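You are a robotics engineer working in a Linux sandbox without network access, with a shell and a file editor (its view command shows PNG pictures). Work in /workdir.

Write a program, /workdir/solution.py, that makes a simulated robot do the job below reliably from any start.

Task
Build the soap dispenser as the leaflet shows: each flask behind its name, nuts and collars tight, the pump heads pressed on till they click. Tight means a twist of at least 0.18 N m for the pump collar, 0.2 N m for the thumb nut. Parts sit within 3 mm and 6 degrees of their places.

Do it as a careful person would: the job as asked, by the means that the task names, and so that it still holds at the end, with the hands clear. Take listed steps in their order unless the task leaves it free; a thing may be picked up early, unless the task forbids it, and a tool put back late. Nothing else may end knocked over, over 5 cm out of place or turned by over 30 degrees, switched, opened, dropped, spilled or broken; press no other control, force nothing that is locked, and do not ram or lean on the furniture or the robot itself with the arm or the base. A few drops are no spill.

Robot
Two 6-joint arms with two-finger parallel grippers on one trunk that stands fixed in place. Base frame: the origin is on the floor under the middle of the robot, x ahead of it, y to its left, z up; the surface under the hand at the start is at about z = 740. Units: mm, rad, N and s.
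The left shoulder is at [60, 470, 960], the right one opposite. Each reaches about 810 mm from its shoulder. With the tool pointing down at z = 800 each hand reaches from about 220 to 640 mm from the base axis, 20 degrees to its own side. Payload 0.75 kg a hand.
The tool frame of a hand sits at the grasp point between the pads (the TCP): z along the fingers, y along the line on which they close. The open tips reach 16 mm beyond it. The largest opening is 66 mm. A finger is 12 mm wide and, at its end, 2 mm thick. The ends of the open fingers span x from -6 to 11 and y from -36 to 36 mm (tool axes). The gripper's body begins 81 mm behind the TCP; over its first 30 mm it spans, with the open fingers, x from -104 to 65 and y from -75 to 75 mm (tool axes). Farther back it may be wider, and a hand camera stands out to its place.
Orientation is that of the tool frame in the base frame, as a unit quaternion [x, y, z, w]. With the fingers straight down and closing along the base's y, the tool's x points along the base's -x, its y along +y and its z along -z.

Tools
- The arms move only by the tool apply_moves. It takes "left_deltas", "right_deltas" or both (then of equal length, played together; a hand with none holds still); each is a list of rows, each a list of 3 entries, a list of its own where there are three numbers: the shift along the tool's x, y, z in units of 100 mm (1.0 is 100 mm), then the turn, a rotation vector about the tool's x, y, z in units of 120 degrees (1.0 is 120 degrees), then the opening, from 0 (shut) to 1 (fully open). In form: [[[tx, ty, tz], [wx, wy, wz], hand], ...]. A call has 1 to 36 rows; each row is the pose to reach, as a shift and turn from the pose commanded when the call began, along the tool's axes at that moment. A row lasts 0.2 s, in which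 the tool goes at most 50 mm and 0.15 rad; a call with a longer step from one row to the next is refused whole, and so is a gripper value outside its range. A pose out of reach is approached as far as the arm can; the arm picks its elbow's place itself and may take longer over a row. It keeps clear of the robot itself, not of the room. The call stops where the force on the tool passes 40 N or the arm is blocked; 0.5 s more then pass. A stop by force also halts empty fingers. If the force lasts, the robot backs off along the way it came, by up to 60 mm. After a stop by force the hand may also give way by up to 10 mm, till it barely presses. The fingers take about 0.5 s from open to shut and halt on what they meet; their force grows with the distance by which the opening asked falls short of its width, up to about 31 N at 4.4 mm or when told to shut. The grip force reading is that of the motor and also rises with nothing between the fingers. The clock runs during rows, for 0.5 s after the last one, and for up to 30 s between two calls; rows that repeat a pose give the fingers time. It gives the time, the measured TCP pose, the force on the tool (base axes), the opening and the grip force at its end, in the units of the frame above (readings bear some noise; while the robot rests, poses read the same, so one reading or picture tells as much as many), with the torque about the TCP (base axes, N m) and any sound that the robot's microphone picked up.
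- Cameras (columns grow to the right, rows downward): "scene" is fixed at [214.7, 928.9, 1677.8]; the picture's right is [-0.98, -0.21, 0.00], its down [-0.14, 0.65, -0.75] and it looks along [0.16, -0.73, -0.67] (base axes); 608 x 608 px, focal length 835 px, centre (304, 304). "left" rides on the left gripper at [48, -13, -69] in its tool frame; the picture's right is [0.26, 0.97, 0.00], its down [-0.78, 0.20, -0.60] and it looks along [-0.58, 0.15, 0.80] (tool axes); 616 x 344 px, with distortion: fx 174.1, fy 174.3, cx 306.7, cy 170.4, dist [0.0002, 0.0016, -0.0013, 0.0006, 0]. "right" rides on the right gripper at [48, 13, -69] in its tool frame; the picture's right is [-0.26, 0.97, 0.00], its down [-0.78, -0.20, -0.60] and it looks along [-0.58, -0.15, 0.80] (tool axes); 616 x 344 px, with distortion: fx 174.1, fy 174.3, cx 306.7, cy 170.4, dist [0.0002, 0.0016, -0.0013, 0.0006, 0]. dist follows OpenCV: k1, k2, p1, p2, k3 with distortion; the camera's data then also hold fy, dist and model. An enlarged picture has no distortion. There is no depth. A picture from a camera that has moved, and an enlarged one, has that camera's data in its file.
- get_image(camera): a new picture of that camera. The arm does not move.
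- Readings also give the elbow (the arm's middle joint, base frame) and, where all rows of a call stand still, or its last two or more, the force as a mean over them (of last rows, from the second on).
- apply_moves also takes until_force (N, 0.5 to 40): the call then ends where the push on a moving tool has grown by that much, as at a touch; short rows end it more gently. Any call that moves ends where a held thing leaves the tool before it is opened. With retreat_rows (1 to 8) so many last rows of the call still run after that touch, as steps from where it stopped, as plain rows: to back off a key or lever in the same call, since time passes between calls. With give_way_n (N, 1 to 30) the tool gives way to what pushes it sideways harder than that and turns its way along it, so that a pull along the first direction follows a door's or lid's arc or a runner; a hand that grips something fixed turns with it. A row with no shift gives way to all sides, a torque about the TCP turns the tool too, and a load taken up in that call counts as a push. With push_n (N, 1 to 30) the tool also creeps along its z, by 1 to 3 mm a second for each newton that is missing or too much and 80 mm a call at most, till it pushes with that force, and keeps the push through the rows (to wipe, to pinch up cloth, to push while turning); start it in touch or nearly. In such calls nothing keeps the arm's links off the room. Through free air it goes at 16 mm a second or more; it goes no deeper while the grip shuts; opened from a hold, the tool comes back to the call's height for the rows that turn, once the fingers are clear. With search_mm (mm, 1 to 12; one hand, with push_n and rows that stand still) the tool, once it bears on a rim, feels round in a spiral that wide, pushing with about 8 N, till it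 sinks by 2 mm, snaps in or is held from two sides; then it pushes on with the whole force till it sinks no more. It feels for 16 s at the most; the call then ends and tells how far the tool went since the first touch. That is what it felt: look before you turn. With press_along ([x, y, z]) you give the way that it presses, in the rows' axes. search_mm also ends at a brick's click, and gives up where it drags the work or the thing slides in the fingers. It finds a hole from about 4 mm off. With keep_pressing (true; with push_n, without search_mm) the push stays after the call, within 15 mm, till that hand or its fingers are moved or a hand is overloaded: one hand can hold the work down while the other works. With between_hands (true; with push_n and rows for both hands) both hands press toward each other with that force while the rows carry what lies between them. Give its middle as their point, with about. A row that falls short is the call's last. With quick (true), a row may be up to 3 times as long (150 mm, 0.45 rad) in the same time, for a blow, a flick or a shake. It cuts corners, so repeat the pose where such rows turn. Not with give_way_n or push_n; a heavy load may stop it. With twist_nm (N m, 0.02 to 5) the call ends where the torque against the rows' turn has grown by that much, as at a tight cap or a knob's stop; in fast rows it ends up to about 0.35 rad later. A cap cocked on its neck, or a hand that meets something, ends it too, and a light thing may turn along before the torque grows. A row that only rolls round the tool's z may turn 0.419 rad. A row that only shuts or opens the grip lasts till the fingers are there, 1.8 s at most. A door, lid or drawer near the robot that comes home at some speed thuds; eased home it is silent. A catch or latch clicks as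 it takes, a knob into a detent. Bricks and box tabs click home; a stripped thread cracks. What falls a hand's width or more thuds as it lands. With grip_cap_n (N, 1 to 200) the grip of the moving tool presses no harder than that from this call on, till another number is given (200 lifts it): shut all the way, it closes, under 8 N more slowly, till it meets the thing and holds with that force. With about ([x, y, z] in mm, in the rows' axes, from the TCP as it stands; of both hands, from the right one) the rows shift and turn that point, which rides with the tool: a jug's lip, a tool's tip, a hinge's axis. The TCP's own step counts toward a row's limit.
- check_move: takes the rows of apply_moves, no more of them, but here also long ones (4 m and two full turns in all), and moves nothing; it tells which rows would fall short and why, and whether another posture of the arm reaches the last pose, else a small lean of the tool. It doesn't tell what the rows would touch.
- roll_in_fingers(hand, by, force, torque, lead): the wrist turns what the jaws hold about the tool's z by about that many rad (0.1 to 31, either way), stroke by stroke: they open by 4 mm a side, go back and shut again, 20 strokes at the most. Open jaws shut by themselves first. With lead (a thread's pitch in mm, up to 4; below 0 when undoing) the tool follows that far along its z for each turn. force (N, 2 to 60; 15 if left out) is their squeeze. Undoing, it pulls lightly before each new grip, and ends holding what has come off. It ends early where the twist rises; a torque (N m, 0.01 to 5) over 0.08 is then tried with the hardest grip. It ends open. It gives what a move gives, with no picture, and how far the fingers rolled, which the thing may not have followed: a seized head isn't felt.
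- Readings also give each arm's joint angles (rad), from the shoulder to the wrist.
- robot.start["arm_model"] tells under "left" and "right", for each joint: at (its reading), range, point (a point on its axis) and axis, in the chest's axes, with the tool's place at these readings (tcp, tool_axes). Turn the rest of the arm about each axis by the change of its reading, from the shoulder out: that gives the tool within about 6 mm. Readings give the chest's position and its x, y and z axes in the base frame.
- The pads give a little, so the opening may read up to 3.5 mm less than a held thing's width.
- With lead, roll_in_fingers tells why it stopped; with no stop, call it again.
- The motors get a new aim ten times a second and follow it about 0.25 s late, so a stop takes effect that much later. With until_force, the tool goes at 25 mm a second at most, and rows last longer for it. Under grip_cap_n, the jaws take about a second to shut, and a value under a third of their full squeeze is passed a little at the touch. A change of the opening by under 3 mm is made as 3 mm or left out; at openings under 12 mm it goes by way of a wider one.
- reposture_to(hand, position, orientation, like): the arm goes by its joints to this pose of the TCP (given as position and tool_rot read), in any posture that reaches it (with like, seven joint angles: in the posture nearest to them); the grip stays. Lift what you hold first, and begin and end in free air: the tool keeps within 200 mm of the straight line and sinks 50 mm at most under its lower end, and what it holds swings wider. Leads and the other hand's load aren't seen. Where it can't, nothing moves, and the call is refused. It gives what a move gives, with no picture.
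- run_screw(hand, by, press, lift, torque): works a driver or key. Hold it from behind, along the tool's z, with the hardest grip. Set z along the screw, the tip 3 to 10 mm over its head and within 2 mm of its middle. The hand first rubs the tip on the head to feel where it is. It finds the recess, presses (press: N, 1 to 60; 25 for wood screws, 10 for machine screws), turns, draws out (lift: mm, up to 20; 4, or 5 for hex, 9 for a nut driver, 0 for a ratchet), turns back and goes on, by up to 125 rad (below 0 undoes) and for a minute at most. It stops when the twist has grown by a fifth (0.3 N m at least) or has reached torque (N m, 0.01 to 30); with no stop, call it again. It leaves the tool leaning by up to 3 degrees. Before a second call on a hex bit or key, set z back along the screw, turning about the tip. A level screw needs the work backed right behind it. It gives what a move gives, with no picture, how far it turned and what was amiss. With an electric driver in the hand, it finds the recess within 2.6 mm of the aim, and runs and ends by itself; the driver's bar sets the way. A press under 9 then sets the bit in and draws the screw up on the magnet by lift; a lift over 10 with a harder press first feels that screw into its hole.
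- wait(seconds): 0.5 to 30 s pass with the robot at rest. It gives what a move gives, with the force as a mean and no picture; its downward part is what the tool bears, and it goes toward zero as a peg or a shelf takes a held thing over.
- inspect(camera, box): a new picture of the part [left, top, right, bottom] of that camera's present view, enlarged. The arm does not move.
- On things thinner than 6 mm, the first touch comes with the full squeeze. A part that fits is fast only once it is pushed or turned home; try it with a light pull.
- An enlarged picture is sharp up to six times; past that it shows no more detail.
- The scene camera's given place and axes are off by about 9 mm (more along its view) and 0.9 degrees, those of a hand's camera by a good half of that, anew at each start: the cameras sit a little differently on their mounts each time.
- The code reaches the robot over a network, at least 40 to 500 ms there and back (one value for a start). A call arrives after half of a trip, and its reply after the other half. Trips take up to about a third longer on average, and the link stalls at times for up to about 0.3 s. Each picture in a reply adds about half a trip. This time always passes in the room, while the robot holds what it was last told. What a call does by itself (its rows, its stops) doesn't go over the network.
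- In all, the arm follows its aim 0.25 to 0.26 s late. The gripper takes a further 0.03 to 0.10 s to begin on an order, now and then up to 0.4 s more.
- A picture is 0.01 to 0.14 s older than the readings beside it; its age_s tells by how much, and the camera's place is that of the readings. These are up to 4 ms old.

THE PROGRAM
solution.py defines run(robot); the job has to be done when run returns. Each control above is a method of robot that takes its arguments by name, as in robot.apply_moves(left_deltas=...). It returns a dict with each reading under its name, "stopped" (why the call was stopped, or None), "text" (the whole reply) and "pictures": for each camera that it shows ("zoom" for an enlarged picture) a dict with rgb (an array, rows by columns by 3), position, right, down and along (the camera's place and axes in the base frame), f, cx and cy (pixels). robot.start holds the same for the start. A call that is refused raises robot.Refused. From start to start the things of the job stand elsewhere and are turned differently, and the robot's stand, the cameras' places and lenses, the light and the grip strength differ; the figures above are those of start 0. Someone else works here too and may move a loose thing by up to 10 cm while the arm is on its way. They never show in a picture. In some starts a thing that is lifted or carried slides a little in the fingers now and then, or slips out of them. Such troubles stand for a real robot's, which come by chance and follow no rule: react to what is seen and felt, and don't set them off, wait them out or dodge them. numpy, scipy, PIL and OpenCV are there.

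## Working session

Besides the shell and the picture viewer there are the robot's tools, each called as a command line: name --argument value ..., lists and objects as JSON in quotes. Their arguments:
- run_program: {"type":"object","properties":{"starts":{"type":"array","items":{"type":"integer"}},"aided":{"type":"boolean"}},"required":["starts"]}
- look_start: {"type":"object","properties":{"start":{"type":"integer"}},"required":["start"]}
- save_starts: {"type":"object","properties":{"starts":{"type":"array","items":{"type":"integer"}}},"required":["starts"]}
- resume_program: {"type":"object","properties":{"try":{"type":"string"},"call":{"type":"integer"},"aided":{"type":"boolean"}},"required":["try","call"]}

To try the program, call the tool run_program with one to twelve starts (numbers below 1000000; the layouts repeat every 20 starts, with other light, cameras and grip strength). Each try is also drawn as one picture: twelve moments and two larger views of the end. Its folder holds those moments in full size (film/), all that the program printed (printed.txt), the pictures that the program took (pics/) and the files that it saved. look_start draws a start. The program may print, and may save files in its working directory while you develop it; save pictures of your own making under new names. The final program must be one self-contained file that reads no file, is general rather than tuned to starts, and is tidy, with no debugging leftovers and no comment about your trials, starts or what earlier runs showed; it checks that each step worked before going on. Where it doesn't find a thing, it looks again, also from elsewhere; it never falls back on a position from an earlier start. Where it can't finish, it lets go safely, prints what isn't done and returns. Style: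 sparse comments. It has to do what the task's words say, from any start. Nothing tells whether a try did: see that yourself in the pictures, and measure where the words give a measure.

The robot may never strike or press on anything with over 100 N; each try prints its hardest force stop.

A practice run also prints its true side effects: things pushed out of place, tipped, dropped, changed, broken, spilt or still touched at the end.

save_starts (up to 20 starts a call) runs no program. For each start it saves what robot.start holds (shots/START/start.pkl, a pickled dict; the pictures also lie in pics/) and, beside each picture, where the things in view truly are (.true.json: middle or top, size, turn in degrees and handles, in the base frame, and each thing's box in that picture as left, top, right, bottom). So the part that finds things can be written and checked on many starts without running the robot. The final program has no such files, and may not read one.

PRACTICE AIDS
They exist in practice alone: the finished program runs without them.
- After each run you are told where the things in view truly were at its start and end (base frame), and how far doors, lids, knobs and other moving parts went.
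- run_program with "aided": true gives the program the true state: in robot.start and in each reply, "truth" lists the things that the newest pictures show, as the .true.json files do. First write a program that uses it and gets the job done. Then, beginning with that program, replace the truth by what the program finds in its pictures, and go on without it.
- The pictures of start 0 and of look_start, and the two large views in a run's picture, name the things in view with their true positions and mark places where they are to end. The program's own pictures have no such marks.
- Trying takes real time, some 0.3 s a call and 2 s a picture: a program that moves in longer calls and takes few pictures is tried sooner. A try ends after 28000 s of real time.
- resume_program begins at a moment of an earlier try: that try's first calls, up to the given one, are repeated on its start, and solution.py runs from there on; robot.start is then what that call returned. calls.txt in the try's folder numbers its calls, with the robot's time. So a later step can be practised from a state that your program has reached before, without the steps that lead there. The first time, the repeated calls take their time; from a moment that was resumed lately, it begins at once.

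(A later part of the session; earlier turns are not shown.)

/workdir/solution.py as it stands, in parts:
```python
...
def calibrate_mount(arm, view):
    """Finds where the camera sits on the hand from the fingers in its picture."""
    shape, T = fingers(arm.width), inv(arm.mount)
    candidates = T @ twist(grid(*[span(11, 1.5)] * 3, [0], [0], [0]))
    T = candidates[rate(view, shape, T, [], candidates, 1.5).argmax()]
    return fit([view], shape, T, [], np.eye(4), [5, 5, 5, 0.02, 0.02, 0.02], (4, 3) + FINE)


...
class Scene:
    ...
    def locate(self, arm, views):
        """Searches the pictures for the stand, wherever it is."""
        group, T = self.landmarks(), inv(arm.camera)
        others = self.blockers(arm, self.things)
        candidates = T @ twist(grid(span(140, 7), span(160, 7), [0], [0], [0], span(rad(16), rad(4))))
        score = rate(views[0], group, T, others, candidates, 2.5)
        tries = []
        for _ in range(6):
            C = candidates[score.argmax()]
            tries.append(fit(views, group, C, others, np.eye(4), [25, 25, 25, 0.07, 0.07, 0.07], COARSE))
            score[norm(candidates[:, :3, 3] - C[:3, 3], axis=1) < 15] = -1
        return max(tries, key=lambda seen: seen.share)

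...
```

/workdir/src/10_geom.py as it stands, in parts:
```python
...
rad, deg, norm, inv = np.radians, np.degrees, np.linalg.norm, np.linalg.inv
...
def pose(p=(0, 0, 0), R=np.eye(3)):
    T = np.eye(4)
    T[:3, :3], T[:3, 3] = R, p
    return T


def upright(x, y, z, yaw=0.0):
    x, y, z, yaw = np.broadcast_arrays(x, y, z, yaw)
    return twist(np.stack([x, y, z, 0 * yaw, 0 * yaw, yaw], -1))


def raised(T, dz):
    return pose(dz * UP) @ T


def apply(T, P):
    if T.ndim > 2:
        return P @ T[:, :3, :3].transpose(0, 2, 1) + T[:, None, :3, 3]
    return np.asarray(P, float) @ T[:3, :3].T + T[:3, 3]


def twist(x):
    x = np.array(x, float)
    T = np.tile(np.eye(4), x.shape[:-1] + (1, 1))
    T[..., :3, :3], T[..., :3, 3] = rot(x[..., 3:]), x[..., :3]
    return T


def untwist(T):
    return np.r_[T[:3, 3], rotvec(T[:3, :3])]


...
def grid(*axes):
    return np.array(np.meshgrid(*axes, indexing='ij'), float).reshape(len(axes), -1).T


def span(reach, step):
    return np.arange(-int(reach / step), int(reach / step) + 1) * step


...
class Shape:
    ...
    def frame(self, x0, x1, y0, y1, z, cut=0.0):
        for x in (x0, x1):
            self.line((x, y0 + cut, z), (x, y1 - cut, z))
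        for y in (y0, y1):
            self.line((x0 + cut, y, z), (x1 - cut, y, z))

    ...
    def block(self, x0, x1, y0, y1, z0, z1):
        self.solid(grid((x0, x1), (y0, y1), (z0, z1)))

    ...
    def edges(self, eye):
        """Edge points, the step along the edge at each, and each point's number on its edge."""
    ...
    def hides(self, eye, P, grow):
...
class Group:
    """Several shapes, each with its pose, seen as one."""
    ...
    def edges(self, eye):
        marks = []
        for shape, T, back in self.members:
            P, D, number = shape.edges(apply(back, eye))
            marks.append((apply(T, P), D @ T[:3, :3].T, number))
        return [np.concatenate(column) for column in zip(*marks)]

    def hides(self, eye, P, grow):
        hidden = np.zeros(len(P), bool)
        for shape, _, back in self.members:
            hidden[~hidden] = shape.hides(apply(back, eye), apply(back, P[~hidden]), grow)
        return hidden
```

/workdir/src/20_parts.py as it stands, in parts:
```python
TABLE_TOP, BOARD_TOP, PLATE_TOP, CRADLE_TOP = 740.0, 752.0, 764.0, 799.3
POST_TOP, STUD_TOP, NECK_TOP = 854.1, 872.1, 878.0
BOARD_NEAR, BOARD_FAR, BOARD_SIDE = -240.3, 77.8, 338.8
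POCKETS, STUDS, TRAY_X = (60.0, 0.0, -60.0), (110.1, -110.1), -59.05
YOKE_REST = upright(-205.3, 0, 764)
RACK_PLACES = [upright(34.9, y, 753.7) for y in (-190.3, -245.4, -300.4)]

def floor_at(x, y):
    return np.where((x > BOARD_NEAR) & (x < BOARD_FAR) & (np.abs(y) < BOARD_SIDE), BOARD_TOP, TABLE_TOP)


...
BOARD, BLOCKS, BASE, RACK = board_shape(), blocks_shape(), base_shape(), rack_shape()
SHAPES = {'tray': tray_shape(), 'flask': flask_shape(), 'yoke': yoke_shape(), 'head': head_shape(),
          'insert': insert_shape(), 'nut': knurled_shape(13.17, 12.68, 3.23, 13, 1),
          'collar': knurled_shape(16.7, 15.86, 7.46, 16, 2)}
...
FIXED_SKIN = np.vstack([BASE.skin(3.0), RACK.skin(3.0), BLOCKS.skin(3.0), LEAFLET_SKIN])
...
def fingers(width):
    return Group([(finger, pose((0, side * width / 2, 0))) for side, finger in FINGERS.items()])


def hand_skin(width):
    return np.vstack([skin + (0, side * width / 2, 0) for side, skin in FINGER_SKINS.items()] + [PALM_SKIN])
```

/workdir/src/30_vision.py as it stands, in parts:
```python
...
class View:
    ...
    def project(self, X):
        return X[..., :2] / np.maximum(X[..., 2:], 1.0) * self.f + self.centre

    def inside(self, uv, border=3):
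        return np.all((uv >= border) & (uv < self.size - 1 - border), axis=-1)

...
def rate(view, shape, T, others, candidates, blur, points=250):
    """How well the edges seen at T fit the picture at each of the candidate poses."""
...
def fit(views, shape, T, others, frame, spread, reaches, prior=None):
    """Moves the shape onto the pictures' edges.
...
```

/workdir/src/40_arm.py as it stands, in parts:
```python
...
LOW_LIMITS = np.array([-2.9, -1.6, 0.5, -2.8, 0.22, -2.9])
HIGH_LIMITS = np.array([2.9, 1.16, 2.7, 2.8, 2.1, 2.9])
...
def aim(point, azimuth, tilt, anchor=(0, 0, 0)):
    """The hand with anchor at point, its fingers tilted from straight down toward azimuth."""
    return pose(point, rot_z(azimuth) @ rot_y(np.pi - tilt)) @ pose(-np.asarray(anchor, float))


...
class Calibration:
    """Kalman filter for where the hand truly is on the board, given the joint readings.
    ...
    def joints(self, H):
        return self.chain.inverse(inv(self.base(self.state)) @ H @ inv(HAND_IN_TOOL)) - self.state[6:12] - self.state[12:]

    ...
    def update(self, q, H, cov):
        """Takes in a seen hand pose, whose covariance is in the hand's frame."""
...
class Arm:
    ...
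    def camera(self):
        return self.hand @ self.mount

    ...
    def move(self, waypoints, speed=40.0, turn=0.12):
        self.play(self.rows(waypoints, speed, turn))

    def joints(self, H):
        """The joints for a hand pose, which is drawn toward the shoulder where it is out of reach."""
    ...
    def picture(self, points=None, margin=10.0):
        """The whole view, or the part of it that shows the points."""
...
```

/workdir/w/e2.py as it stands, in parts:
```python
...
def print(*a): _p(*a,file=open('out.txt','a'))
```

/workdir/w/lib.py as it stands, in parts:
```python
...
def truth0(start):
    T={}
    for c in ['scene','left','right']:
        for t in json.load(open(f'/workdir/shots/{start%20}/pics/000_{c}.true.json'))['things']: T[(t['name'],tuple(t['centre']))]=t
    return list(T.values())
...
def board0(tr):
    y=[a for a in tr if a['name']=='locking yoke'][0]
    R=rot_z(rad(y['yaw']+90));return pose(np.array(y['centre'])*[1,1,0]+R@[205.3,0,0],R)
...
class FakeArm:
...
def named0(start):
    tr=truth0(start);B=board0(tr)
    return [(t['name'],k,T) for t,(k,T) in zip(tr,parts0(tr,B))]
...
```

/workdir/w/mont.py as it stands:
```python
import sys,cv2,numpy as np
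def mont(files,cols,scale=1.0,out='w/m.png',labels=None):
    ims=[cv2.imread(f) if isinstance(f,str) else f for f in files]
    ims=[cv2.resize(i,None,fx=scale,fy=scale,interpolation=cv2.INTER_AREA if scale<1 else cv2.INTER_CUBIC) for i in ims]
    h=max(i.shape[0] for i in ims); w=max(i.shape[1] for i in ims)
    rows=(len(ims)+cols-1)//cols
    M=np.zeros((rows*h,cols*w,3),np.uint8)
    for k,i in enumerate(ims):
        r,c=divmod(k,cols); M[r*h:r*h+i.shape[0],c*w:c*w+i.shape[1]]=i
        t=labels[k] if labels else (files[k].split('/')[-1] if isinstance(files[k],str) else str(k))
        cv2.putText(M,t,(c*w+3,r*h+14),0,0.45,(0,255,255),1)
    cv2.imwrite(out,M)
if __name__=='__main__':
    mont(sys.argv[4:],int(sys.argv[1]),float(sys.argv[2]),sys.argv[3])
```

```bash
cd /workdir && cat > src/50_scene.py <<'E'


# Seeing the board

FINE = (2.5, 1.5, 1.0, 0.6, 0.4)
COARSE = (6, 5, 4, 3, 2) + FINE
SCATTER = np.random.default_rng(0).normal(size=(600, 6))

# Ranges of lightness, red over green and green over blue, as logarithms relative to the board.
TONES = {'shampoo flask': ((-1.6, -0.7, 0.25), (0.4, -0.15, 1.3)),
         'body wash flask': ((-1.6, 0.33, 0.35), (0.4, 0.9, 1.5)),
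         'lotion flask': ((-0.45, 0.02, -0.03), (1.2, 0.2, 0.18)),
         'nut': ((-1.0, 0.0, 0.14), (1.5, 0.45, 1.3)),
         'tray': ((-2.0, -0.03, -0.12), (-0.2, 0.2, 0.1)),
         'head': ((-2.0, -0.06, -0.12), (-0.12, 0.2, 0.1)),
         'yoke': ((-0.4, -0.02, -0.12), (1.5, 0.2, 0.1)),
         'collar': ((-1.0, -0.08, -0.15), (1.5, 0.18, 0.14)),
         'insert': ((-0.6, -0.05, -0.08), (1.5, 0.22, 0.2))}
PERIODS = {'tray': np.pi, 'yoke': np.pi, 'flask': np.pi / 2, 'head': 2 * np.pi}


class Thing:
    """A part of the kit. T is None while it is held or not found; a landmark sits at a known place."""

    def __init__(self, kind, name=None, T=None):
        self.kind, self.name, self.T = kind, name or kind, T
        self.placed, self.landmark = False, T is not None
        self.shape, self.period = SHAPES[kind], PERIODS.get(kind)
        self.skin = self.shape.skin(3.0)
        self.middle = np.array([0, 0, self.skin[:, 2].mean()])
        self.radius = norm(self.skin[:, :2], axis=1).max()
        self.core = np.random.default_rng(0).choice(self.middle + 0.7 * (self.skin - self.middle), 40, replace=False)

    def likeness(self, tones, view, candidates):
        """The share of the thing that has its colour, at each pose in the camera's frame."""
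        low, high = TONES[self.name]
        like = np.all((tones > low) & (tones < high), axis=2)
        uv = view.project(apply(candidates, self.core))
        ok = view.inside(uv, 0)
        u, v = np.moveaxis(np.where(ok[..., None], uv + 0.5, 0).astype(int), 2, 0)
        return (like[v, u] & ok).mean(1)


class Relief:
    """The height of what stands at each place."""
    CELL, CORNER, SIZE = 1.5, np.array([-420.0, -540.0]), (440, 720)

    def __init__(self, skins):
        points = np.vstack(skins)
        tops = np.zeros(self.SIZE, np.float32)
        np.maximum.at(tops, self.cells(points), points[:, 2])
        self.tops = {0: cv2.morphologyEx(tops, cv2.MORPH_CLOSE, np.ones((5, 5), np.uint8))}

    def cells(self, points):
        index = np.round((points[..., :2] - self.CORNER) / self.CELL).astype(int)
        return tuple(index[..., k].clip(0, self.SIZE[k] - 1) for k in (0, 1))

    def height(self, points, margin):
        """The highest top within margin of each point."""
        if margin not in self.tops:
            size = 2 * round(margin / self.CELL) + 1
            self.tops[margin] = cv2.dilate(self.tops[0], cv2.getStructuringElement(cv2.MORPH_ELLIPSE, (size, size)))
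        return self.tops[margin][self.cells(points)]


def calibrate_mount(arm, view):
    """Finds where the camera sits on the hand from the fingers in its picture."""
    shape, T = fingers(arm.width), inv(arm.mount)
    candidates = T @ twist(grid(*[span(11, 1.5)] * 3, [0], [0], [0]))
    T = candidates[rate(view, shape, T, [], candidates, 1.5).argmax()]
    return fit([view], shape, T, [], np.eye(4), [5, 5, 5, 0.02, 0.02, 0.02], (4, 3) + FINE)


def best_fit(views, shape, T, others, frame, spread, enough=0.82):
    """Fits from T and from the likeliest poses round it, until one fit finds enough edges."""
    spread = spread if np.ndim(spread) == 2 else np.diag(np.square(spread))
    best = fit(views, shape, T, others, frame, spread, FINE)
    if best.share < enough:
        candidates = frame @ twist(SCATTER @ np.linalg.cholesky(spread).T) @ inv(frame) @ T
        score = sum(rate(view, shape, T, others, candidates, 1.3 if view.f < 260 else 2.5) for view in views)
        for C in candidates[np.argsort(-score)[:3]]:
            best = max(best, fit(views, shape, C, others, frame, spread, FINE[1:], T), key=lambda seen: seen.share)
    return best


class Scene:
    def __init__(self):
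        self.things = [Thing('tray'), *[Thing('flask', name) for name in FLASKS], Thing('yoke', T=YOKE_REST),
                       *[Thing('insert', T=T) for T in RACK_PLACES],
                       *[Thing(kind) for kind in 2 * ['nut'] + 3 * ['head'] + 3 * ['collar']]]

    def standing(self, but=()):
        return [thing for thing in self.things if thing.T is not None and thing not in but]

    def relief(self, but=()):
        return Relief([FIXED_SKIN] + [apply(thing.T, thing.skin) for thing in self.standing(but)])

    def landmarks(self):
        fixed = [(shape, np.eye(4)) for shape in (BASE, RACK, BOARD)]
        return Group(fixed + [(thing.shape, thing.T) for thing in self.things if thing.landmark])

    def blockers(self, arm, thing=None):
        """What may hide the thing, or else the landmarks, from the arm's camera."""
        to_camera, hand = inv(arm.camera), inv(arm.mount)
        others = [(fingers(arm.width), hand, 1.0)]
        if arm.held not in (None, thing):
            others.append((arm.held.shape, hand @ arm.load, 1.0))
        if thing:
            others += [(shape, to_camera, -0.25) for shape in (BASE, RACK)]
        return others + [(other.shape, to_camera @ other.T, -0.25 if other.landmark else 0.5)
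                         for other in self.standing([thing]) if thing or not other.landmark]

    @staticmethod
    def noise(arm, seen):
        """The covariance of a sighting, in the hand's frame."""
        R, p = arm.mount[:3, :3], arm.mount[:3, 3]
        to_hand = np.block([[R, np.cross(p, R.T).T], [np.zeros((3, 3)), R]])
        return to_hand @ (4 * seen.cov + np.diag([0.15] * 3 + [0.001] * 3) ** 2) @ to_hand.T

    def take_in(self, arm, seen):
        arm.calibration.update(arm.q, inv(arm.mount @ seen.T), self.noise(arm, seen))

    def locate(self, arm, views):
        """Searches the pictures for the stand, wherever it is."""
        group, T, others = self.landmarks(), inv(arm.camera), self.blockers(arm)
        candidates = T @ twist(grid(span(140, 7), span(160, 7), [0], [0], [0], span(rad(16), rad(4))))
        score = rate(views[0], group, T, others, candidates, 2.5)
        tries = []
        for _ in range(6):
            C = candidates[score.argmax()]
            tries.append(fit(views, group, C, others, np.eye(4), [25, 25, 25, 0.07, 0.07, 0.07], COARSE))
            score[norm(candidates[:, :3, 3] - C[:3, 3], axis=1) < 15] = -1
        return max(tries, key=lambda seen: seen.share)

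    def sight(self, arm, views):
        """Fits the stand near where it is expected and, if that works, refines the calibration."""
        group, T, others = self.landmarks(), inv(arm.camera), self.blockers(arm)
        spread = 2 * arm.calibration.spread(arm.q) + np.diag([0.7, 0.7, 0.7, 0.002, 0.002, 0.002]) ** 2
        seen = best_fit(views, group, T, others, inv(arm.mount), spread)
        seen = fit(views, group, seen.T, others, np.eye(4), [4, 4, 4, 0.015, 0.015, 0.015], FINE[-2:], T)
        miss = untwist(arm.mount @ seen.T @ arm.hand)
        likely = miss @ inv(spread + self.noise(arm, seen)) @ miss < 16
        good = seen.count > 150 and seen.share > (0.65 if likely else 0.82)
        if good:
            self.take_in(arm, seen)
        return good

    def match(self, arm, views, thing, T, frame, spread):
        """Fits a thing near T. All poses, the fit's too, are in the board's frame."""
        to_camera = inv(arm.camera)
        seen = best_fit(views, thing.shape, to_camera @ T, self.blockers(arm, thing), to_camera @ frame, spread, 0.88)
        seen.T = arm.camera @ seen.T
        return seen

    def match_resting(self, arm, views, thing, T, shift=3.0, height=1.2):
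        spread = [shift, shift, height, 0.004, 0.004, 0.7 * shift / thing.radius if thing.period else 0.001]
        return self.match(arm, views, thing, T, pose(T[:3, 3]), spread)

    def visible(self, arm, view, points):
        X = apply(inv(arm.camera), points)
        shown = view.inside(view.project(X)) & (X[:, 2] > 30)
        shown[shown] = ~fingers(arm.width).hides(arm.mount[:3, 3], apply(arm.mount, X[shown]), 1.0)
        return shown

    def tones(self, arm, view):
        board = grid(np.arange(-235, 70, 10), span(330, 10), [BOARD_TOP])
        uv = view.project(apply(inv(arm.camera), board[self.visible(arm, view, board)])).astype(int)
        level = np.log(view.tone - 37)
        level -= np.median(level[uv[:, 1], uv[:, 0]] if len(uv) > 20 else level.reshape(-1, 3), axis=0)
        return np.dstack([level.mean(2), level[..., 0] - level[..., 1], level[..., 1] - level[..., 2]])

    def candidates(self, arm, views, thing):
        """The likeliest poses of the thing among the free places that the first view shows."""
        view, to_camera, tones = views[0], inv(arm.camera), self.tones(arm, views[0])
        step = 3.0 if thing.radius < 20 else 4.0
        spots = grid(np.arange(-280, 120, step), span(420, step))
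        spots = np.c_[spots, floor_at(*spots.T)]
        spots = spots[self.visible(arm, view, spots + thing.middle)]
        spots = spots[self.relief([thing]).height(spots, 6) < BOARD_TOP]
        found = []
        for yaw in np.arange(0, thing.period, 7 / thing.radius) if thing.period else [0.0]:
            poses = upright(*spots.T, yaw)
            like = thing.likeness(tones, view, to_camera @ poses)
            poses, like = poses[like > 0.45], like[like > 0.45]
            cells = np.unique(np.round(poses[:, :2, 3] / 90), axis=0, return_inverse=True)[1].ravel()
            for cell in np.unique(cells):
                here = np.flatnonzero(cells == cell)
                C = to_camera @ poses[here]
                score = rate(view, thing.shape, C[len(C) // 2], [], C, 1.3, 90) + 0.1 * like[here]
                found += [(score[k], poses[here[k]]) for k in np.argsort(-score)[:12]]
        distinct = []
        for _, T in sorted(found, key=lambda entry: -entry[0]):
            if len(distinct) < 4 and all(np.abs(apply(T, thing.core) - apply(U, thing.core)).max() > 9 for U in distinct):
                distinct.append(T)
        return distinct
E
cat > src/60_plan.py <<'E'


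# Planning

class Grasps:
    """The ways to hold a kind of part: hand poses in its frame, by tilt and by azimuth.

    The fingertips close on point. clear is how far the part has to rise to get free of its seat.
    """
    TIPS = np.array([2.0, 0.0, 16.0])

    def __init__(self, width, spare, clear, tilts, best_tilt, points, azimuths=range(0, 360, 10)):
        self.width, self.opening, self.clear = width, width + 2 * spare, clear
        self.points = np.array(points, float)
        self.poses = np.array([[aim(point, rad(azimuth), rad(tilt), self.TIPS) for point in points for azimuth in azimuths]
                               for tilt in tilts])
        self.bias = ((np.array(tilts)[:, None] - best_tilt) / 25.0) ** 2


TILTS = (10, 20, 30, 37, 44)
GRASPS = {'tray': Grasps(2.5, 8, 20, TILTS, 25, [(-19.4, 0, 7), (19.4, 0, 7)], (90, 270)),
          'flask': Grasps(24, 8, 55, TILTS, 30, [(0, 0, 99)]),
          'yoke': Grasps(41.4, 7, 40, (30, 37, 44), 40, [(0, 0, -0.5)], (90, 270)),
          'nut': Grasps(26.3, 6, 30, TILTS, 35, [(0, 0, 5)]),
          'insert': Grasps(13.9, 8, 115, TILTS + (52, 60), 35, [(0, 0, 106.5)]),
          'collar': Grasps(33.4, 5, 55, TILTS, 35, [(0, 0, 5)]),
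          'head': Grasps(24.9, 6, 35, TILTS, 35, [(0, 0, 12)], [a for a in range(0, 360, 10) if abs(a % 180 - 90) > 50])}


def reach_cost(arm, H):
    q = arm.calibration.joints(H)
    cost = (np.maximum(1.0 - q[..., 2], 0) / 0.4) ** 2 + (q[..., 3] / 1.3) ** 2 + (np.maximum(0.6 - q[..., 4], 0) / 0.3) ** 2
    return np.where(np.all((q > LOW_LIMITS) & (q < HIGH_LIMITS), axis=-1), cost, np.inf)


def room_cost(relief, H, opening, floor=BOARD_TOP):
    """A cost for how near the hand comes to things at each pose and on its way straight up."""
    skin = hand_skin(opening)
    points = apply(H, skin)
    points[..., 2] -= 0.8 + 0.04 * (16 - skin[:, 2])
    cost = np.where(points[..., 2].min(1) < floor, np.inf, 0.0)
    for margin, penalty in ((1.5, np.inf), (3, 3.0), (6, 1.5), (9, 0.8), (15, 0.4)):
        cost[np.any(points[..., 2] < relief.height(points, margin), axis=1)] += penalty
    return cost


def pose_cost(arm, relief, H, opening, clear):
    flat = H.reshape(-1, 4, 4)
    cost = np.maximum(reach_cost(arm, flat), reach_cost(arm, raised(flat, clear)))
    free = np.isfinite(cost)
    if free.any():
        cost[free] += room_cost(relief, flat[free], opening)
    return cost.reshape(H.shape[:-2])


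class Move:
    """One arm takes a thing with the hand at grasp, in the thing's frame, and sets it down at target."""

    def __init__(self, cost, arm=None, grasp=None, target=None):
        self.cost, self.arm, self.grasp, self.target = cost, arm, grasp, target


def plan_move(arm, relief, thing, source, target, stroke=0.0):
    """The cheapest move; stroke is the clockwise turn that has to be possible at the target."""
    grasps = GRASPS[thing.kind]
    taking = pose_cost(arm, relief, source @ grasps.poses, grasps.opening, grasps.clear) + grasps.bias
    if not np.isfinite(taking).any():
        return Move(np.inf)
    if thing.period is None:
        setting = pose_cost(arm, relief, target @ grasps.poses, grasps.opening, grasps.clear)
        setting = np.max([np.roll(setting, k, axis=1) for k in range(round(stroke / rad(10)) + 1)], axis=0)
        tilt = np.argmin(taking.min(1) + setting.min(1))
        take, put = taking[tilt].argmin(), setting[tilt].argmin()
        return Move(taking[tilt, take] + setting[tilt, put], arm, grasps.poses[tilt, take],
                    target @ upright(0, 0, 0, rad(10) * (put - take)))
    moves = []
    for yaw in np.arange(0, 6.28, thing.period):
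        turned = target @ upright(0, 0, 0, yaw)
        cost = taking + pose_cost(arm, relief, turned @ grasps.poses, grasps.opening, grasps.clear)
        moves.append(Move(cost.min(), arm, grasps.poses[np.unravel_index(cost.argmin(), cost.shape)], turned))
    return min(moves, key=lambda move: move.cost)
E
python3 - <<'E'
s=open('/workdir/src/20_parts.py').read()
s=s.replace("POCKETS, STUDS, TRAY_X = (60.0, 0.0, -60.0), (110.1, -110.1), -59.05\n","POCKETS, STUDS, TRAY_X = (60.0, 0.0, -60.0), (110.1, -110.1), -59.05\nFLASKS = ('shampoo flask', 'body wash flask', 'lotion flask')\n")
open('/workdir/src/20_parts.py','w').write(s)
E
cat > w/t10.py <<'E'
exec(open('/workdir/w/lib.py').read())
def setup(st):
    tr=truth0(st);B=board0(tr);S=Scene();N=named0(st)
    for th in S.things:
        if th.T is None:
            k=[i for i,a in enumerate(N) if a[1]==th.kind and (th.kind!='flask' or a[0]==th.name)]
            if k: th.T=N.pop(k[0])[2]
    arms=[FakeArm(s) for s in('left','right')]
    for A in arms: A.calibration=Calibration(A.chain,B)
    return S,arms
if __name__=='__main__':
  for st in range(20):
    S,arms=setup(st);out=[];t=time.time()
    steps=[('tray',upright(TRAY_X,0,764),0)]+[(n,upright(0,y,764),0) for n,y in zip(FLASKS,POCKETS)]+[('yoke',upright(0,0,POST_TOP+2),0)]+[('nut',upright(0,y,861),.9) for y in STUDS]+[('insert',upright(0,y,778.4),0) for y in POCKETS]+[('collar',upright(0,y,866),.9) for y in POCKETS]+[('head',upright(0,y,900),0) for y in POCKETS]
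    for name,T,stroke in steps:
        c=[th for th in S.things if th.name==name and not th.placed and th.T is not None]
        if not c: out.append('-');continue
        ms=[(plan_move(A,S.relief([th]),th,th.T,T,stroke),th) for th in c for A in arms]
        m,th=min(ms,key=lambda a:a[0].cost)
        out.append(f'{name[:2]}:'+(f'{m.arm.side[0]}{m.cost:.1f}/{deg(np.arccos(-m.grasp[2,2])):.0f}' if m.cost<99 else 'X'))
        th.T=T;th.placed=True
    print(st,*out,'%.0fs'%(time.time()-t),flush=True)
E
python3 w/t10.py
```

```text
0 tr:l0.6/10 sh:l0.0/30 bo:l0.2/20 lo:l0.0/30 yo:l1.0/30 nu:l0.3/30 nu:r0.2/30 in:r1.4/52 in:r0.7/44 in:r0.2/30 co:l2.7/44 co:X co:r1.6/30 he:l0.7/37 he:r3.5/44 he:r2.1/37 2s
1 tr:l0.2/20 sh:l0.1/30 bo:l0.2/30 lo:l0.1/30 yo:l0.8/37 nu:l0.3/30 nu:r0.3/37 in:X in:r3.1/60 in:r1.5/52 co:l2.0/37 co:X co:X he:l0.1/30 he:X he:X 2s
2 tr:l0.3/20 sh:l0.1/30 bo:l0.4/30 lo:l1.2/44 yo:l2.8/37 nu:l0.4/37 nu:r0.2/30 in:r2.8/60 in:r1.0/44 in:r0.3/37 co:X co:X co:r1.8/37 he:X he:r4.9/44 he:r3.1/37 1s
3 tr:l0.1/20 sh:l0.1/30 bo:l0.2/20 lo:l0.2/30 yo:l0.7/30 nu:l0.3/30 nu:r0.2/37 in:X in:r2.9/60 in:r1.2/44 co:l2.3/37 co:X co:r3.0/44 he:l1.5/44 he:X he:r1.6/44 2s
4 tr:l0.8/20 sh:l0.1/30 bo:l0.1/30 lo:l0.9/37 yo:l1.9/30 nu:l0.8/37 nu:r0.2/30 in:r1.5/52 in:r0.7/44 in:r0.3/37 co:X co:X co:r1.6/30 he:X he:r4.2/44 he:r2.8/37 2s
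5 tr:l1.1/30 sh:l0.4/37 bo:l1.9/44 lo:X yo:r5.3/44 nu:X nu:r0.2/30 in:r1.5/52 in:r0.7/44 in:r0.3/37 co:X co:X co:r1.6/30 he:X he:r3.9/44 he:r2.6/37 1s
6 tr:l0.5/10 sh:l0.1/30 bo:l0.2/30 lo:l0.9/37 yo:r1.6/30 nu:l0.4/37 nu:r0.2/30 in:r0.8/44 in:r0.3/37 in:r0.2/30 co:X co:r6.0/30 co:r1.6/30 he:r4.9/44 he:r3.1/37 he:r1.2/20 2s
7 tr:l0.2/20 sh:l0.1/30 bo:l0.4/30 lo:l1.1/44 yo:l2.7/37 nu:l0.6/37 nu:r0.2/37 in:X in:r1.6/52 in:r0.7/44 co:X co:X co:r2.0/44 he:l1.4/44 he:X he:r4.7/44 1s
8 tr:l0.3/20 sh:l0.0/30 bo:l0.2/20 lo:l0.0/30 yo:l0.7/37 nu:l0.3/30 nu:r0.2/37 in:X in:r2.6/60 in:r1.0/44 co:l2.2/44 co:X co:r2.2/44 he:l0.1/30 he:l1.5/44 he:r4.8/44 2s
9 tr:l0.2/20 sh:l0.1/30 bo:l0.4/30 lo:l1.2/44 yo:l5.0/44 nu:l0.2/30 nu:r0.2/37 in:X in:r2.2/52 in:r0.9/44 co:X co:X co:r1.9/44 he:l0.7/37 he:X he:r4.8/44 1s
10 tr:l0.5/10 sh:l0.1/30 bo:l0.2/30 lo:l0.3/37 yo:l1.1/30 nu:l0.2/30 nu:r0.2/30 in:r2.8/60 in:r1.5/52 in:r0.6/37 co:X co:X co:r1.6/37 he:l0.5/37 he:r6.2/44 he:r3.6/44 2s
11 tr:l0.4/20 sh:l0.1/30 bo:l0.8/37 lo:l2.1/44 yo:r5.4/44 nu:l0.4/37 nu:r0.2/30 in:r1.7/52 in:r0.7/44 in:r0.3/37 co:X co:X co:r1.6/30 he:X he:r1.7/37 he:r1.8/37 2s
12 tr:l0.6/20 sh:l0.1/30 bo:l0.7/37 lo:l1.6/44 yo:r1.8/30 nu:r6.9/37 nu:r0.2/30 in:r0.3/37 in:r0.2/30 in:r0.2/30 co:X co:r1.6/30 co:r1.7/30 he:r2.8/37 he:r1.6/37 he:r1.0/30 2s
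13 tr:l0.4/20 sh:l0.1/30 bo:l0.7/30 lo:l1.6/44 yo:r2.9/37 nu:l0.4/37 nu:r0.2/30 in:r1.5/52 in:r0.7/44 in:r0.3/37 co:X co:X co:r1.7/30 he:X he:r2.9/44 he:r2.2/37 2s
14 tr:l0.7/10 sh:l0.1/30 bo:l0.1/30 lo:l0.4/37 yo:l1.6/30 nu:l2.0/44 nu:r0.2/30 in:r1.6/52 in:r0.7/44 in:r0.2/37 co:X co:X co:r1.7/30 he:X he:r0.7/37 he:r2.9/37 2s
15 tr:l0.2/20 sh:l0.1/30 bo:l0.2/30 lo:l0.7/37 yo:l1.9/37 nu:l0.2/30 nu:r0.2/30 in:r1.4/52 in:r0.7/44 in:r0.2/30 co:X co:X co:r1.5/30 he:l0.5/37 he:r3.6/44 he:r1.9/37 2s
16 tr:l0.4/10 sh:l0.1/30 bo:l0.2/30 lo:l0.3/37 yo:l1.6/30 nu:l0.6/37 nu:r0.2/30 in:r0.7/44 in:r0.3/37 in:r0.2/30 co:X co:X co:r1.6/30 he:r4.3/44 he:r2.6/37 he:r1.7/37 2s
17 tr:l0.7/30 sh:l0.1/30 bo:l0.7/37 lo:l1.4/44 yo:l5.0/44 nu:l1.4/44 nu:r0.2/37 in:r2.6/60 in:r1.2/44 in:r0.4/37 co:X co:X co:r1.6/37 he:X he:r5.8/44 he:r3.8/37 1s
18 tr:l3.1/30 sh:l0.1/30 bo:l0.2/30 lo:l0.5/30 yo:l1.2/37 nu:l0.2/30 nu:r0.2/30 in:r2.8/60 in:r1.3/44 in:r0.4/37 co:l3.5/44 co:X co:r2.0/30 he:l0.2/37 he:r5.3/44 he:r1.0/37 2s
19 tr:l0.2/20 sh:l0.1/30 bo:l0.2/30 lo:l0.1/30 yo:l0.9/37 nu:l0.3/30 nu:r1.4/44 in:X in:X in:r2.7/60 co:l2.2/44 co:X co:X he:l0.3/37 he:X he:X 2s
```

```bash
cd /workdir && cat >> src/60_plan.py <<'E'


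def resting_places(scene, relief, thing):
    """Where the thing can be set down for a while, to change hands or grips."""
    if thing.kind == 'insert':
        seats = [upright(0, y, INSERT_SEAT) for y in POCKETS]
        return [T for T in seats if all(norm((T - other.T)[:3, 3]) > 10 for other in scene.standing() if other.kind == 'insert')]
    yaws = np.arange(0, thing.period, np.pi / 4) if thing.period else [0.0]
    places = [upright(x, y, BOARD_TOP, yaw) for x, y, yaw in grid((-190, -140), (-130, -40, 40, 130), yaws)]
    return [T for T in places if relief.height(apply(T, thing.skin), 15).max() < BOARD_TOP]


def plan(scene, arms, thing, target, stroke=0.0):
    """The first move on the cheapest way to the target, and whether it ends there."""
    relief = scene.relief([thing])

    def best(source, end, turn=0.0):
        return min((plan_move(arm, relief, thing, source, end, turn) for arm in arms), key=lambda move: move.cost)

    move = best(thing.T, target, stroke)
    total, direct = move.cost, True
    if total > DETOUR_COST + 0.5:
        places = [T for T in resting_places(scene, relief, thing) if norm((T - target)[:3, 3]) > 10]
        for rest, T in sorted(((best(T, target, stroke).cost, T) for T in places), key=lambda entry: entry[0]):
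            if rest + DETOUR_COST >= total:
                break
            first = best(thing.T, T)
            if first.cost + rest + DETOUR_COST < total:
                move, total, direct = first, first.cost + rest + DETOUR_COST, False
    move.cost = total
    return move, direct
E
python3 - <<'E'
s=open('/workdir/src/60_plan.py').read()
s=s.replace("TILTS = (10, 20, 30, 37, 44)\n","DETOUR_COST = 2.5\nTILTS = (10, 20, 30, 37, 44)\n").replace("Grasps(24, 8, 55, TILTS, 30,","Grasps(24, 8, 55, TILTS + (52, 60), 30,")
open('/workdir/src/60_plan.py','w').write(s)
s=open('/workdir/src/20_parts.py').read()
s=s.replace("POST_TOP, STUD_TOP, NECK_TOP = 854.1, 872.1, 878.0\n","POST_TOP, STUD_TOP, NECK_TOP, INSERT_SEAT = 854.1, 872.1, 878.0, 778.4\n")
open('/workdir/src/20_parts.py','w').write(s)
s=open('/workdir/w/t10.py').read()
s=s[:s.index("        ms=[")]+'''        o=name[:2]+':';th=min(c,key=lambda a:norm((a.T-T)[:2,3]))
        for _ in range(3):
            m,d=plan(S,arms,th,T,stroke)
            o+=(f'{m.arm.side[0]}{m.cost:.1f}/{deg(np.arccos(-m.grasp[2,2])):.0f}' if m.cost<99 else 'X')
            if d: break
            th.T=m.target
        out.append(o)
        th.T=T;th.placed=True
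    print(st,*out,'%.0fs'%(time.time()-t),flush=True)
'''
open('/workdir/w/t10.py','w').write(s)
E
python3 w/t10.py
```

```text
0 tr:l0.6/10 sh:l0.0/30 bo:l0.2/20 lo:l0.0/30 yo:l1.0/30 nu:l0.3/30 nu:r0.2/30 in:r1.5/52 in:r0.7/44 in:r0.2/30 co:l2.7/44 co:r4.3/30l1.4/30 co:r1.6/30 he:l0.7/37 he:r2.8/30l0.2/30 he:r2.1/37 6s
1 tr:l0.2/20 sh:l0.1/30 bo:l0.2/30 lo:l0.1/30 yo:l0.8/37 nu:l0.3/30 nu:r0.3/37 in:r4.2/52l0.2/37 in:r3.2/60 in:r1.5/52 co:l2.0/37 co:r5.7/37l2.9/37 co:X he:l0.1/30 he:r2.9/30l0.2/30 he:r3.0/37l0.3/37 7s
2 tr:l0.3/20 sh:l0.1/30 bo:l0.4/30 lo:l1.2/44 yo:l2.8/37 nu:l0.4/37 nu:r0.2/30 in:r3.3/60 in:r1.0/44 in:r0.4/37 co:r4.2/30l1.3/30 co:X co:r1.8/37 he:r2.8/30l0.2/30 he:r2.9/30l0.3/37 he:r2.9/30r0.2/37 8s
3 tr:l0.1/20 sh:l0.1/30 bo:l0.2/20 lo:l0.2/30 yo:l0.7/30 nu:l0.3/30 nu:r0.2/37 in:r3.8/44l0.2/37 in:r2.9/60 in:r1.2/44 co:l2.3/37 co:r4.8/30l1.9/30 co:r3.0/44 he:r3.1/30l0.2/30 he:l1.5/44 he:r1.6/44 6s
4 tr:l0.8/20 sh:l0.1/30 bo:l0.1/30 lo:l0.9/37 yo:l1.9/30 nu:l0.8/37 nu:r0.2/30 in:r1.6/52 in:r0.7/44 in:r0.3/37 co:r4.1/30l1.3/30 co:X co:r1.6/30 he:r2.9/30l0.2/30 he:r2.9/30l0.2/37 he:r2.8/37 8s
5 tr:l1.1/30 sh:l0.4/37 bo:l1.9/44 lo:l2.7/30r0.0/30 yo:r5.3/44 nu:r2.9/30l0.3/37 nu:r0.2/30 in:r1.6/52 in:r0.7/44 in:r0.3/37 co:r4.6/30l1.7/37 co:X co:r1.6/30 he:r3.0/30l0.4/37 he:r3.3/30r0.6/37 he:r2.6/37 9s
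6 tr:l0.5/10 sh:l0.1/30 bo:l0.2/30 lo:l0.9/37 yo:r1.6/30 nu:l0.4/37 nu:r0.2/30 in:r0.8/44 in:r0.2/37 in:r0.2/30 co:r4.2/30l1.3/30 co:r6.0/30 co:r1.6/30 he:r3.1/20l0.2/30 he:r2.3/37 he:r1.4/30 7s
7 tr:l0.2/20 sh:l0.1/30 bo:l0.4/30 lo:l1.1/44 yo:l2.7/37 nu:l0.6/37 nu:r0.2/37 in:r4.3/52l0.3/37 in:r1.6/52 in:r0.7/44 co:r4.2/30l1.3/30 co:X co:r2.0/44 he:l1.4/44 he:r3.0/30l0.2/37 he:r3.3/30r0.6/37 7s
8 tr:l0.3/20 sh:l0.0/30 bo:l0.2/20 lo:l0.0/30 yo:l0.7/37 nu:l0.3/30 nu:r0.2/37 in:r3.6/44l0.2/37 in:r2.7/60 in:r0.9/44 co:l2.2/44 co:r4.9/30l1.7/30 co:r2.2/44 he:l0.1/30 he:l1.5/44 he:r2.9/30l0.2/30 5s
9 tr:l0.2/20 sh:l0.1/30 bo:l0.4/30 lo:l1.2/44 yo:l5.0/44 nu:l0.2/30 nu:r0.2/37 in:r4.2/44l0.8/44 in:r2.2/52 in:r0.9/44 co:r4.2/30l1.4/30 co:X co:r1.9/44 he:l0.7/37 he:r2.9/30l0.2/37 he:r3.6/30l1.1/44 7s
10 tr:l0.5/10 sh:l0.1/30 bo:l0.2/30 lo:l0.3/37 yo:l1.1/30 nu:l0.2/30 nu:r0.2/30 in:r3.3/60 in:r1.4/52 in:r0.7/37 co:r4.2/30l1.3/30 co:r5.7/30l2.9/37 co:r1.6/37 he:l0.5/37 he:r2.8/30l0.2/30 he:r3.0/30r0.3/37 9s
11 tr:l0.4/20 sh:l0.1/30 bo:l0.8/37 lo:l2.0/52 yo:r5.4/44 nu:l0.4/37 nu:r0.2/30 in:r1.8/52 in:r0.7/44 in:r0.3/37 co:r4.7/20l1.4/30 co:X co:r1.6/30 he:r3.0/30l0.2/30 he:r3.0/37l0.3/37 he:r0.9/30 8s
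12 tr:l0.6/20 sh:l0.1/30 bo:l0.7/37 lo:l1.6/44 yo:r1.8/30 nu:r2.8/30l0.2/30 nu:r0.2/30 in:r0.4/37 in:r0.2/30 in:r0.2/30 co:r4.3/30l1.3/30 co:r1.6/30 co:r1.7/30 he:r2.8/37 he:r1.6/37 he:r1.0/30 4s
13 tr:l0.4/20 sh:l0.1/30 bo:l0.7/30 lo:l1.6/44 yo:r2.9/37 nu:l0.4/37 nu:r0.2/30 in:r1.6/52 in:r0.6/44 in:r0.3/37 co:r4.2/30l1.4/30 co:X co:r1.7/30 he:r2.8/30l0.1/30 he:r2.9/44 he:r2.2/37 5s
14 tr:l0.7/10 sh:l0.1/30 bo:l0.1/30 lo:l0.4/37 yo:l1.6/30 nu:l2.0/44 nu:r0.2/30 in:r1.6/52 in:r0.7/44 in:r0.3/37 co:r4.1/30l1.3/30 co:r8.6/30l5.7/30 co:r1.7/30 he:r3.6/30l0.2/30 he:r0.7/37 he:r2.9/37 8s
15 tr:l0.2/20 sh:l0.1/30 bo:l0.2/30 lo:l0.7/37 yo:l1.9/37 nu:l0.2/30 nu:r0.2/30 in:r1.5/52 in:r0.6/44 in:r0.3/37 co:r4.9/20l1.4/30 co:r6.5/30l3.6/44 co:r1.5/30 he:l0.5/37 he:r2.8/30l0.2/30 he:r1.9/37 7s
16 tr:l0.4/10 sh:l0.1/30 bo:l0.2/30 lo:l0.3/37 yo:l1.6/30 nu:l0.6/37 nu:r0.2/30 in:r0.8/44 in:r0.3/37 in:r0.2/30 co:r4.2/30l1.3/30 co:r6.5/30l3.7/20 co:r1.6/30 he:r2.8/30l0.2/30 he:r2.6/37 he:r1.7/37 8s
17 tr:l0.7/30 sh:l0.1/30 bo:l0.7/37 lo:l1.4/44 yo:l5.0/44 nu:l1.4/44 nu:r0.2/37 in:r3.1/60 in:r1.2/44 in:r0.5/37 co:r4.2/30l1.3/30 co:X co:r1.6/37 he:r3.1/20l0.2/30 he:r3.0/30l0.4/37 he:r2.9/30r0.2/37 9s
18 tr:l2.9/20l0.1/20 sh:l0.1/30 bo:l0.2/30 lo:l0.5/30 yo:l1.2/37 nu:l0.2/30 nu:r0.2/30 in:r3.2/60 in:r1.2/44 in:r0.4/37 co:l3.5/44 co:r5.6/30l2.8/37 co:r2.0/30 he:l0.2/37 he:r2.7/30l0.1/30 he:r1.0/37 6s
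19 tr:l0.2/20 sh:l0.1/30 bo:l0.2/30 lo:l0.1/30 yo:l0.9/37 nu:l0.3/30 nu:r1.4/44 in:r5.6/60l0.2/37 in:r5.4/60l0.2/37 in:r2.7/60 co:l2.2/44 co:r5.8/30l3.1/37 co:X he:l0.3/37 he:r3.1/20l0.2/30 he:r3.0/30l0.4/37 8s
```

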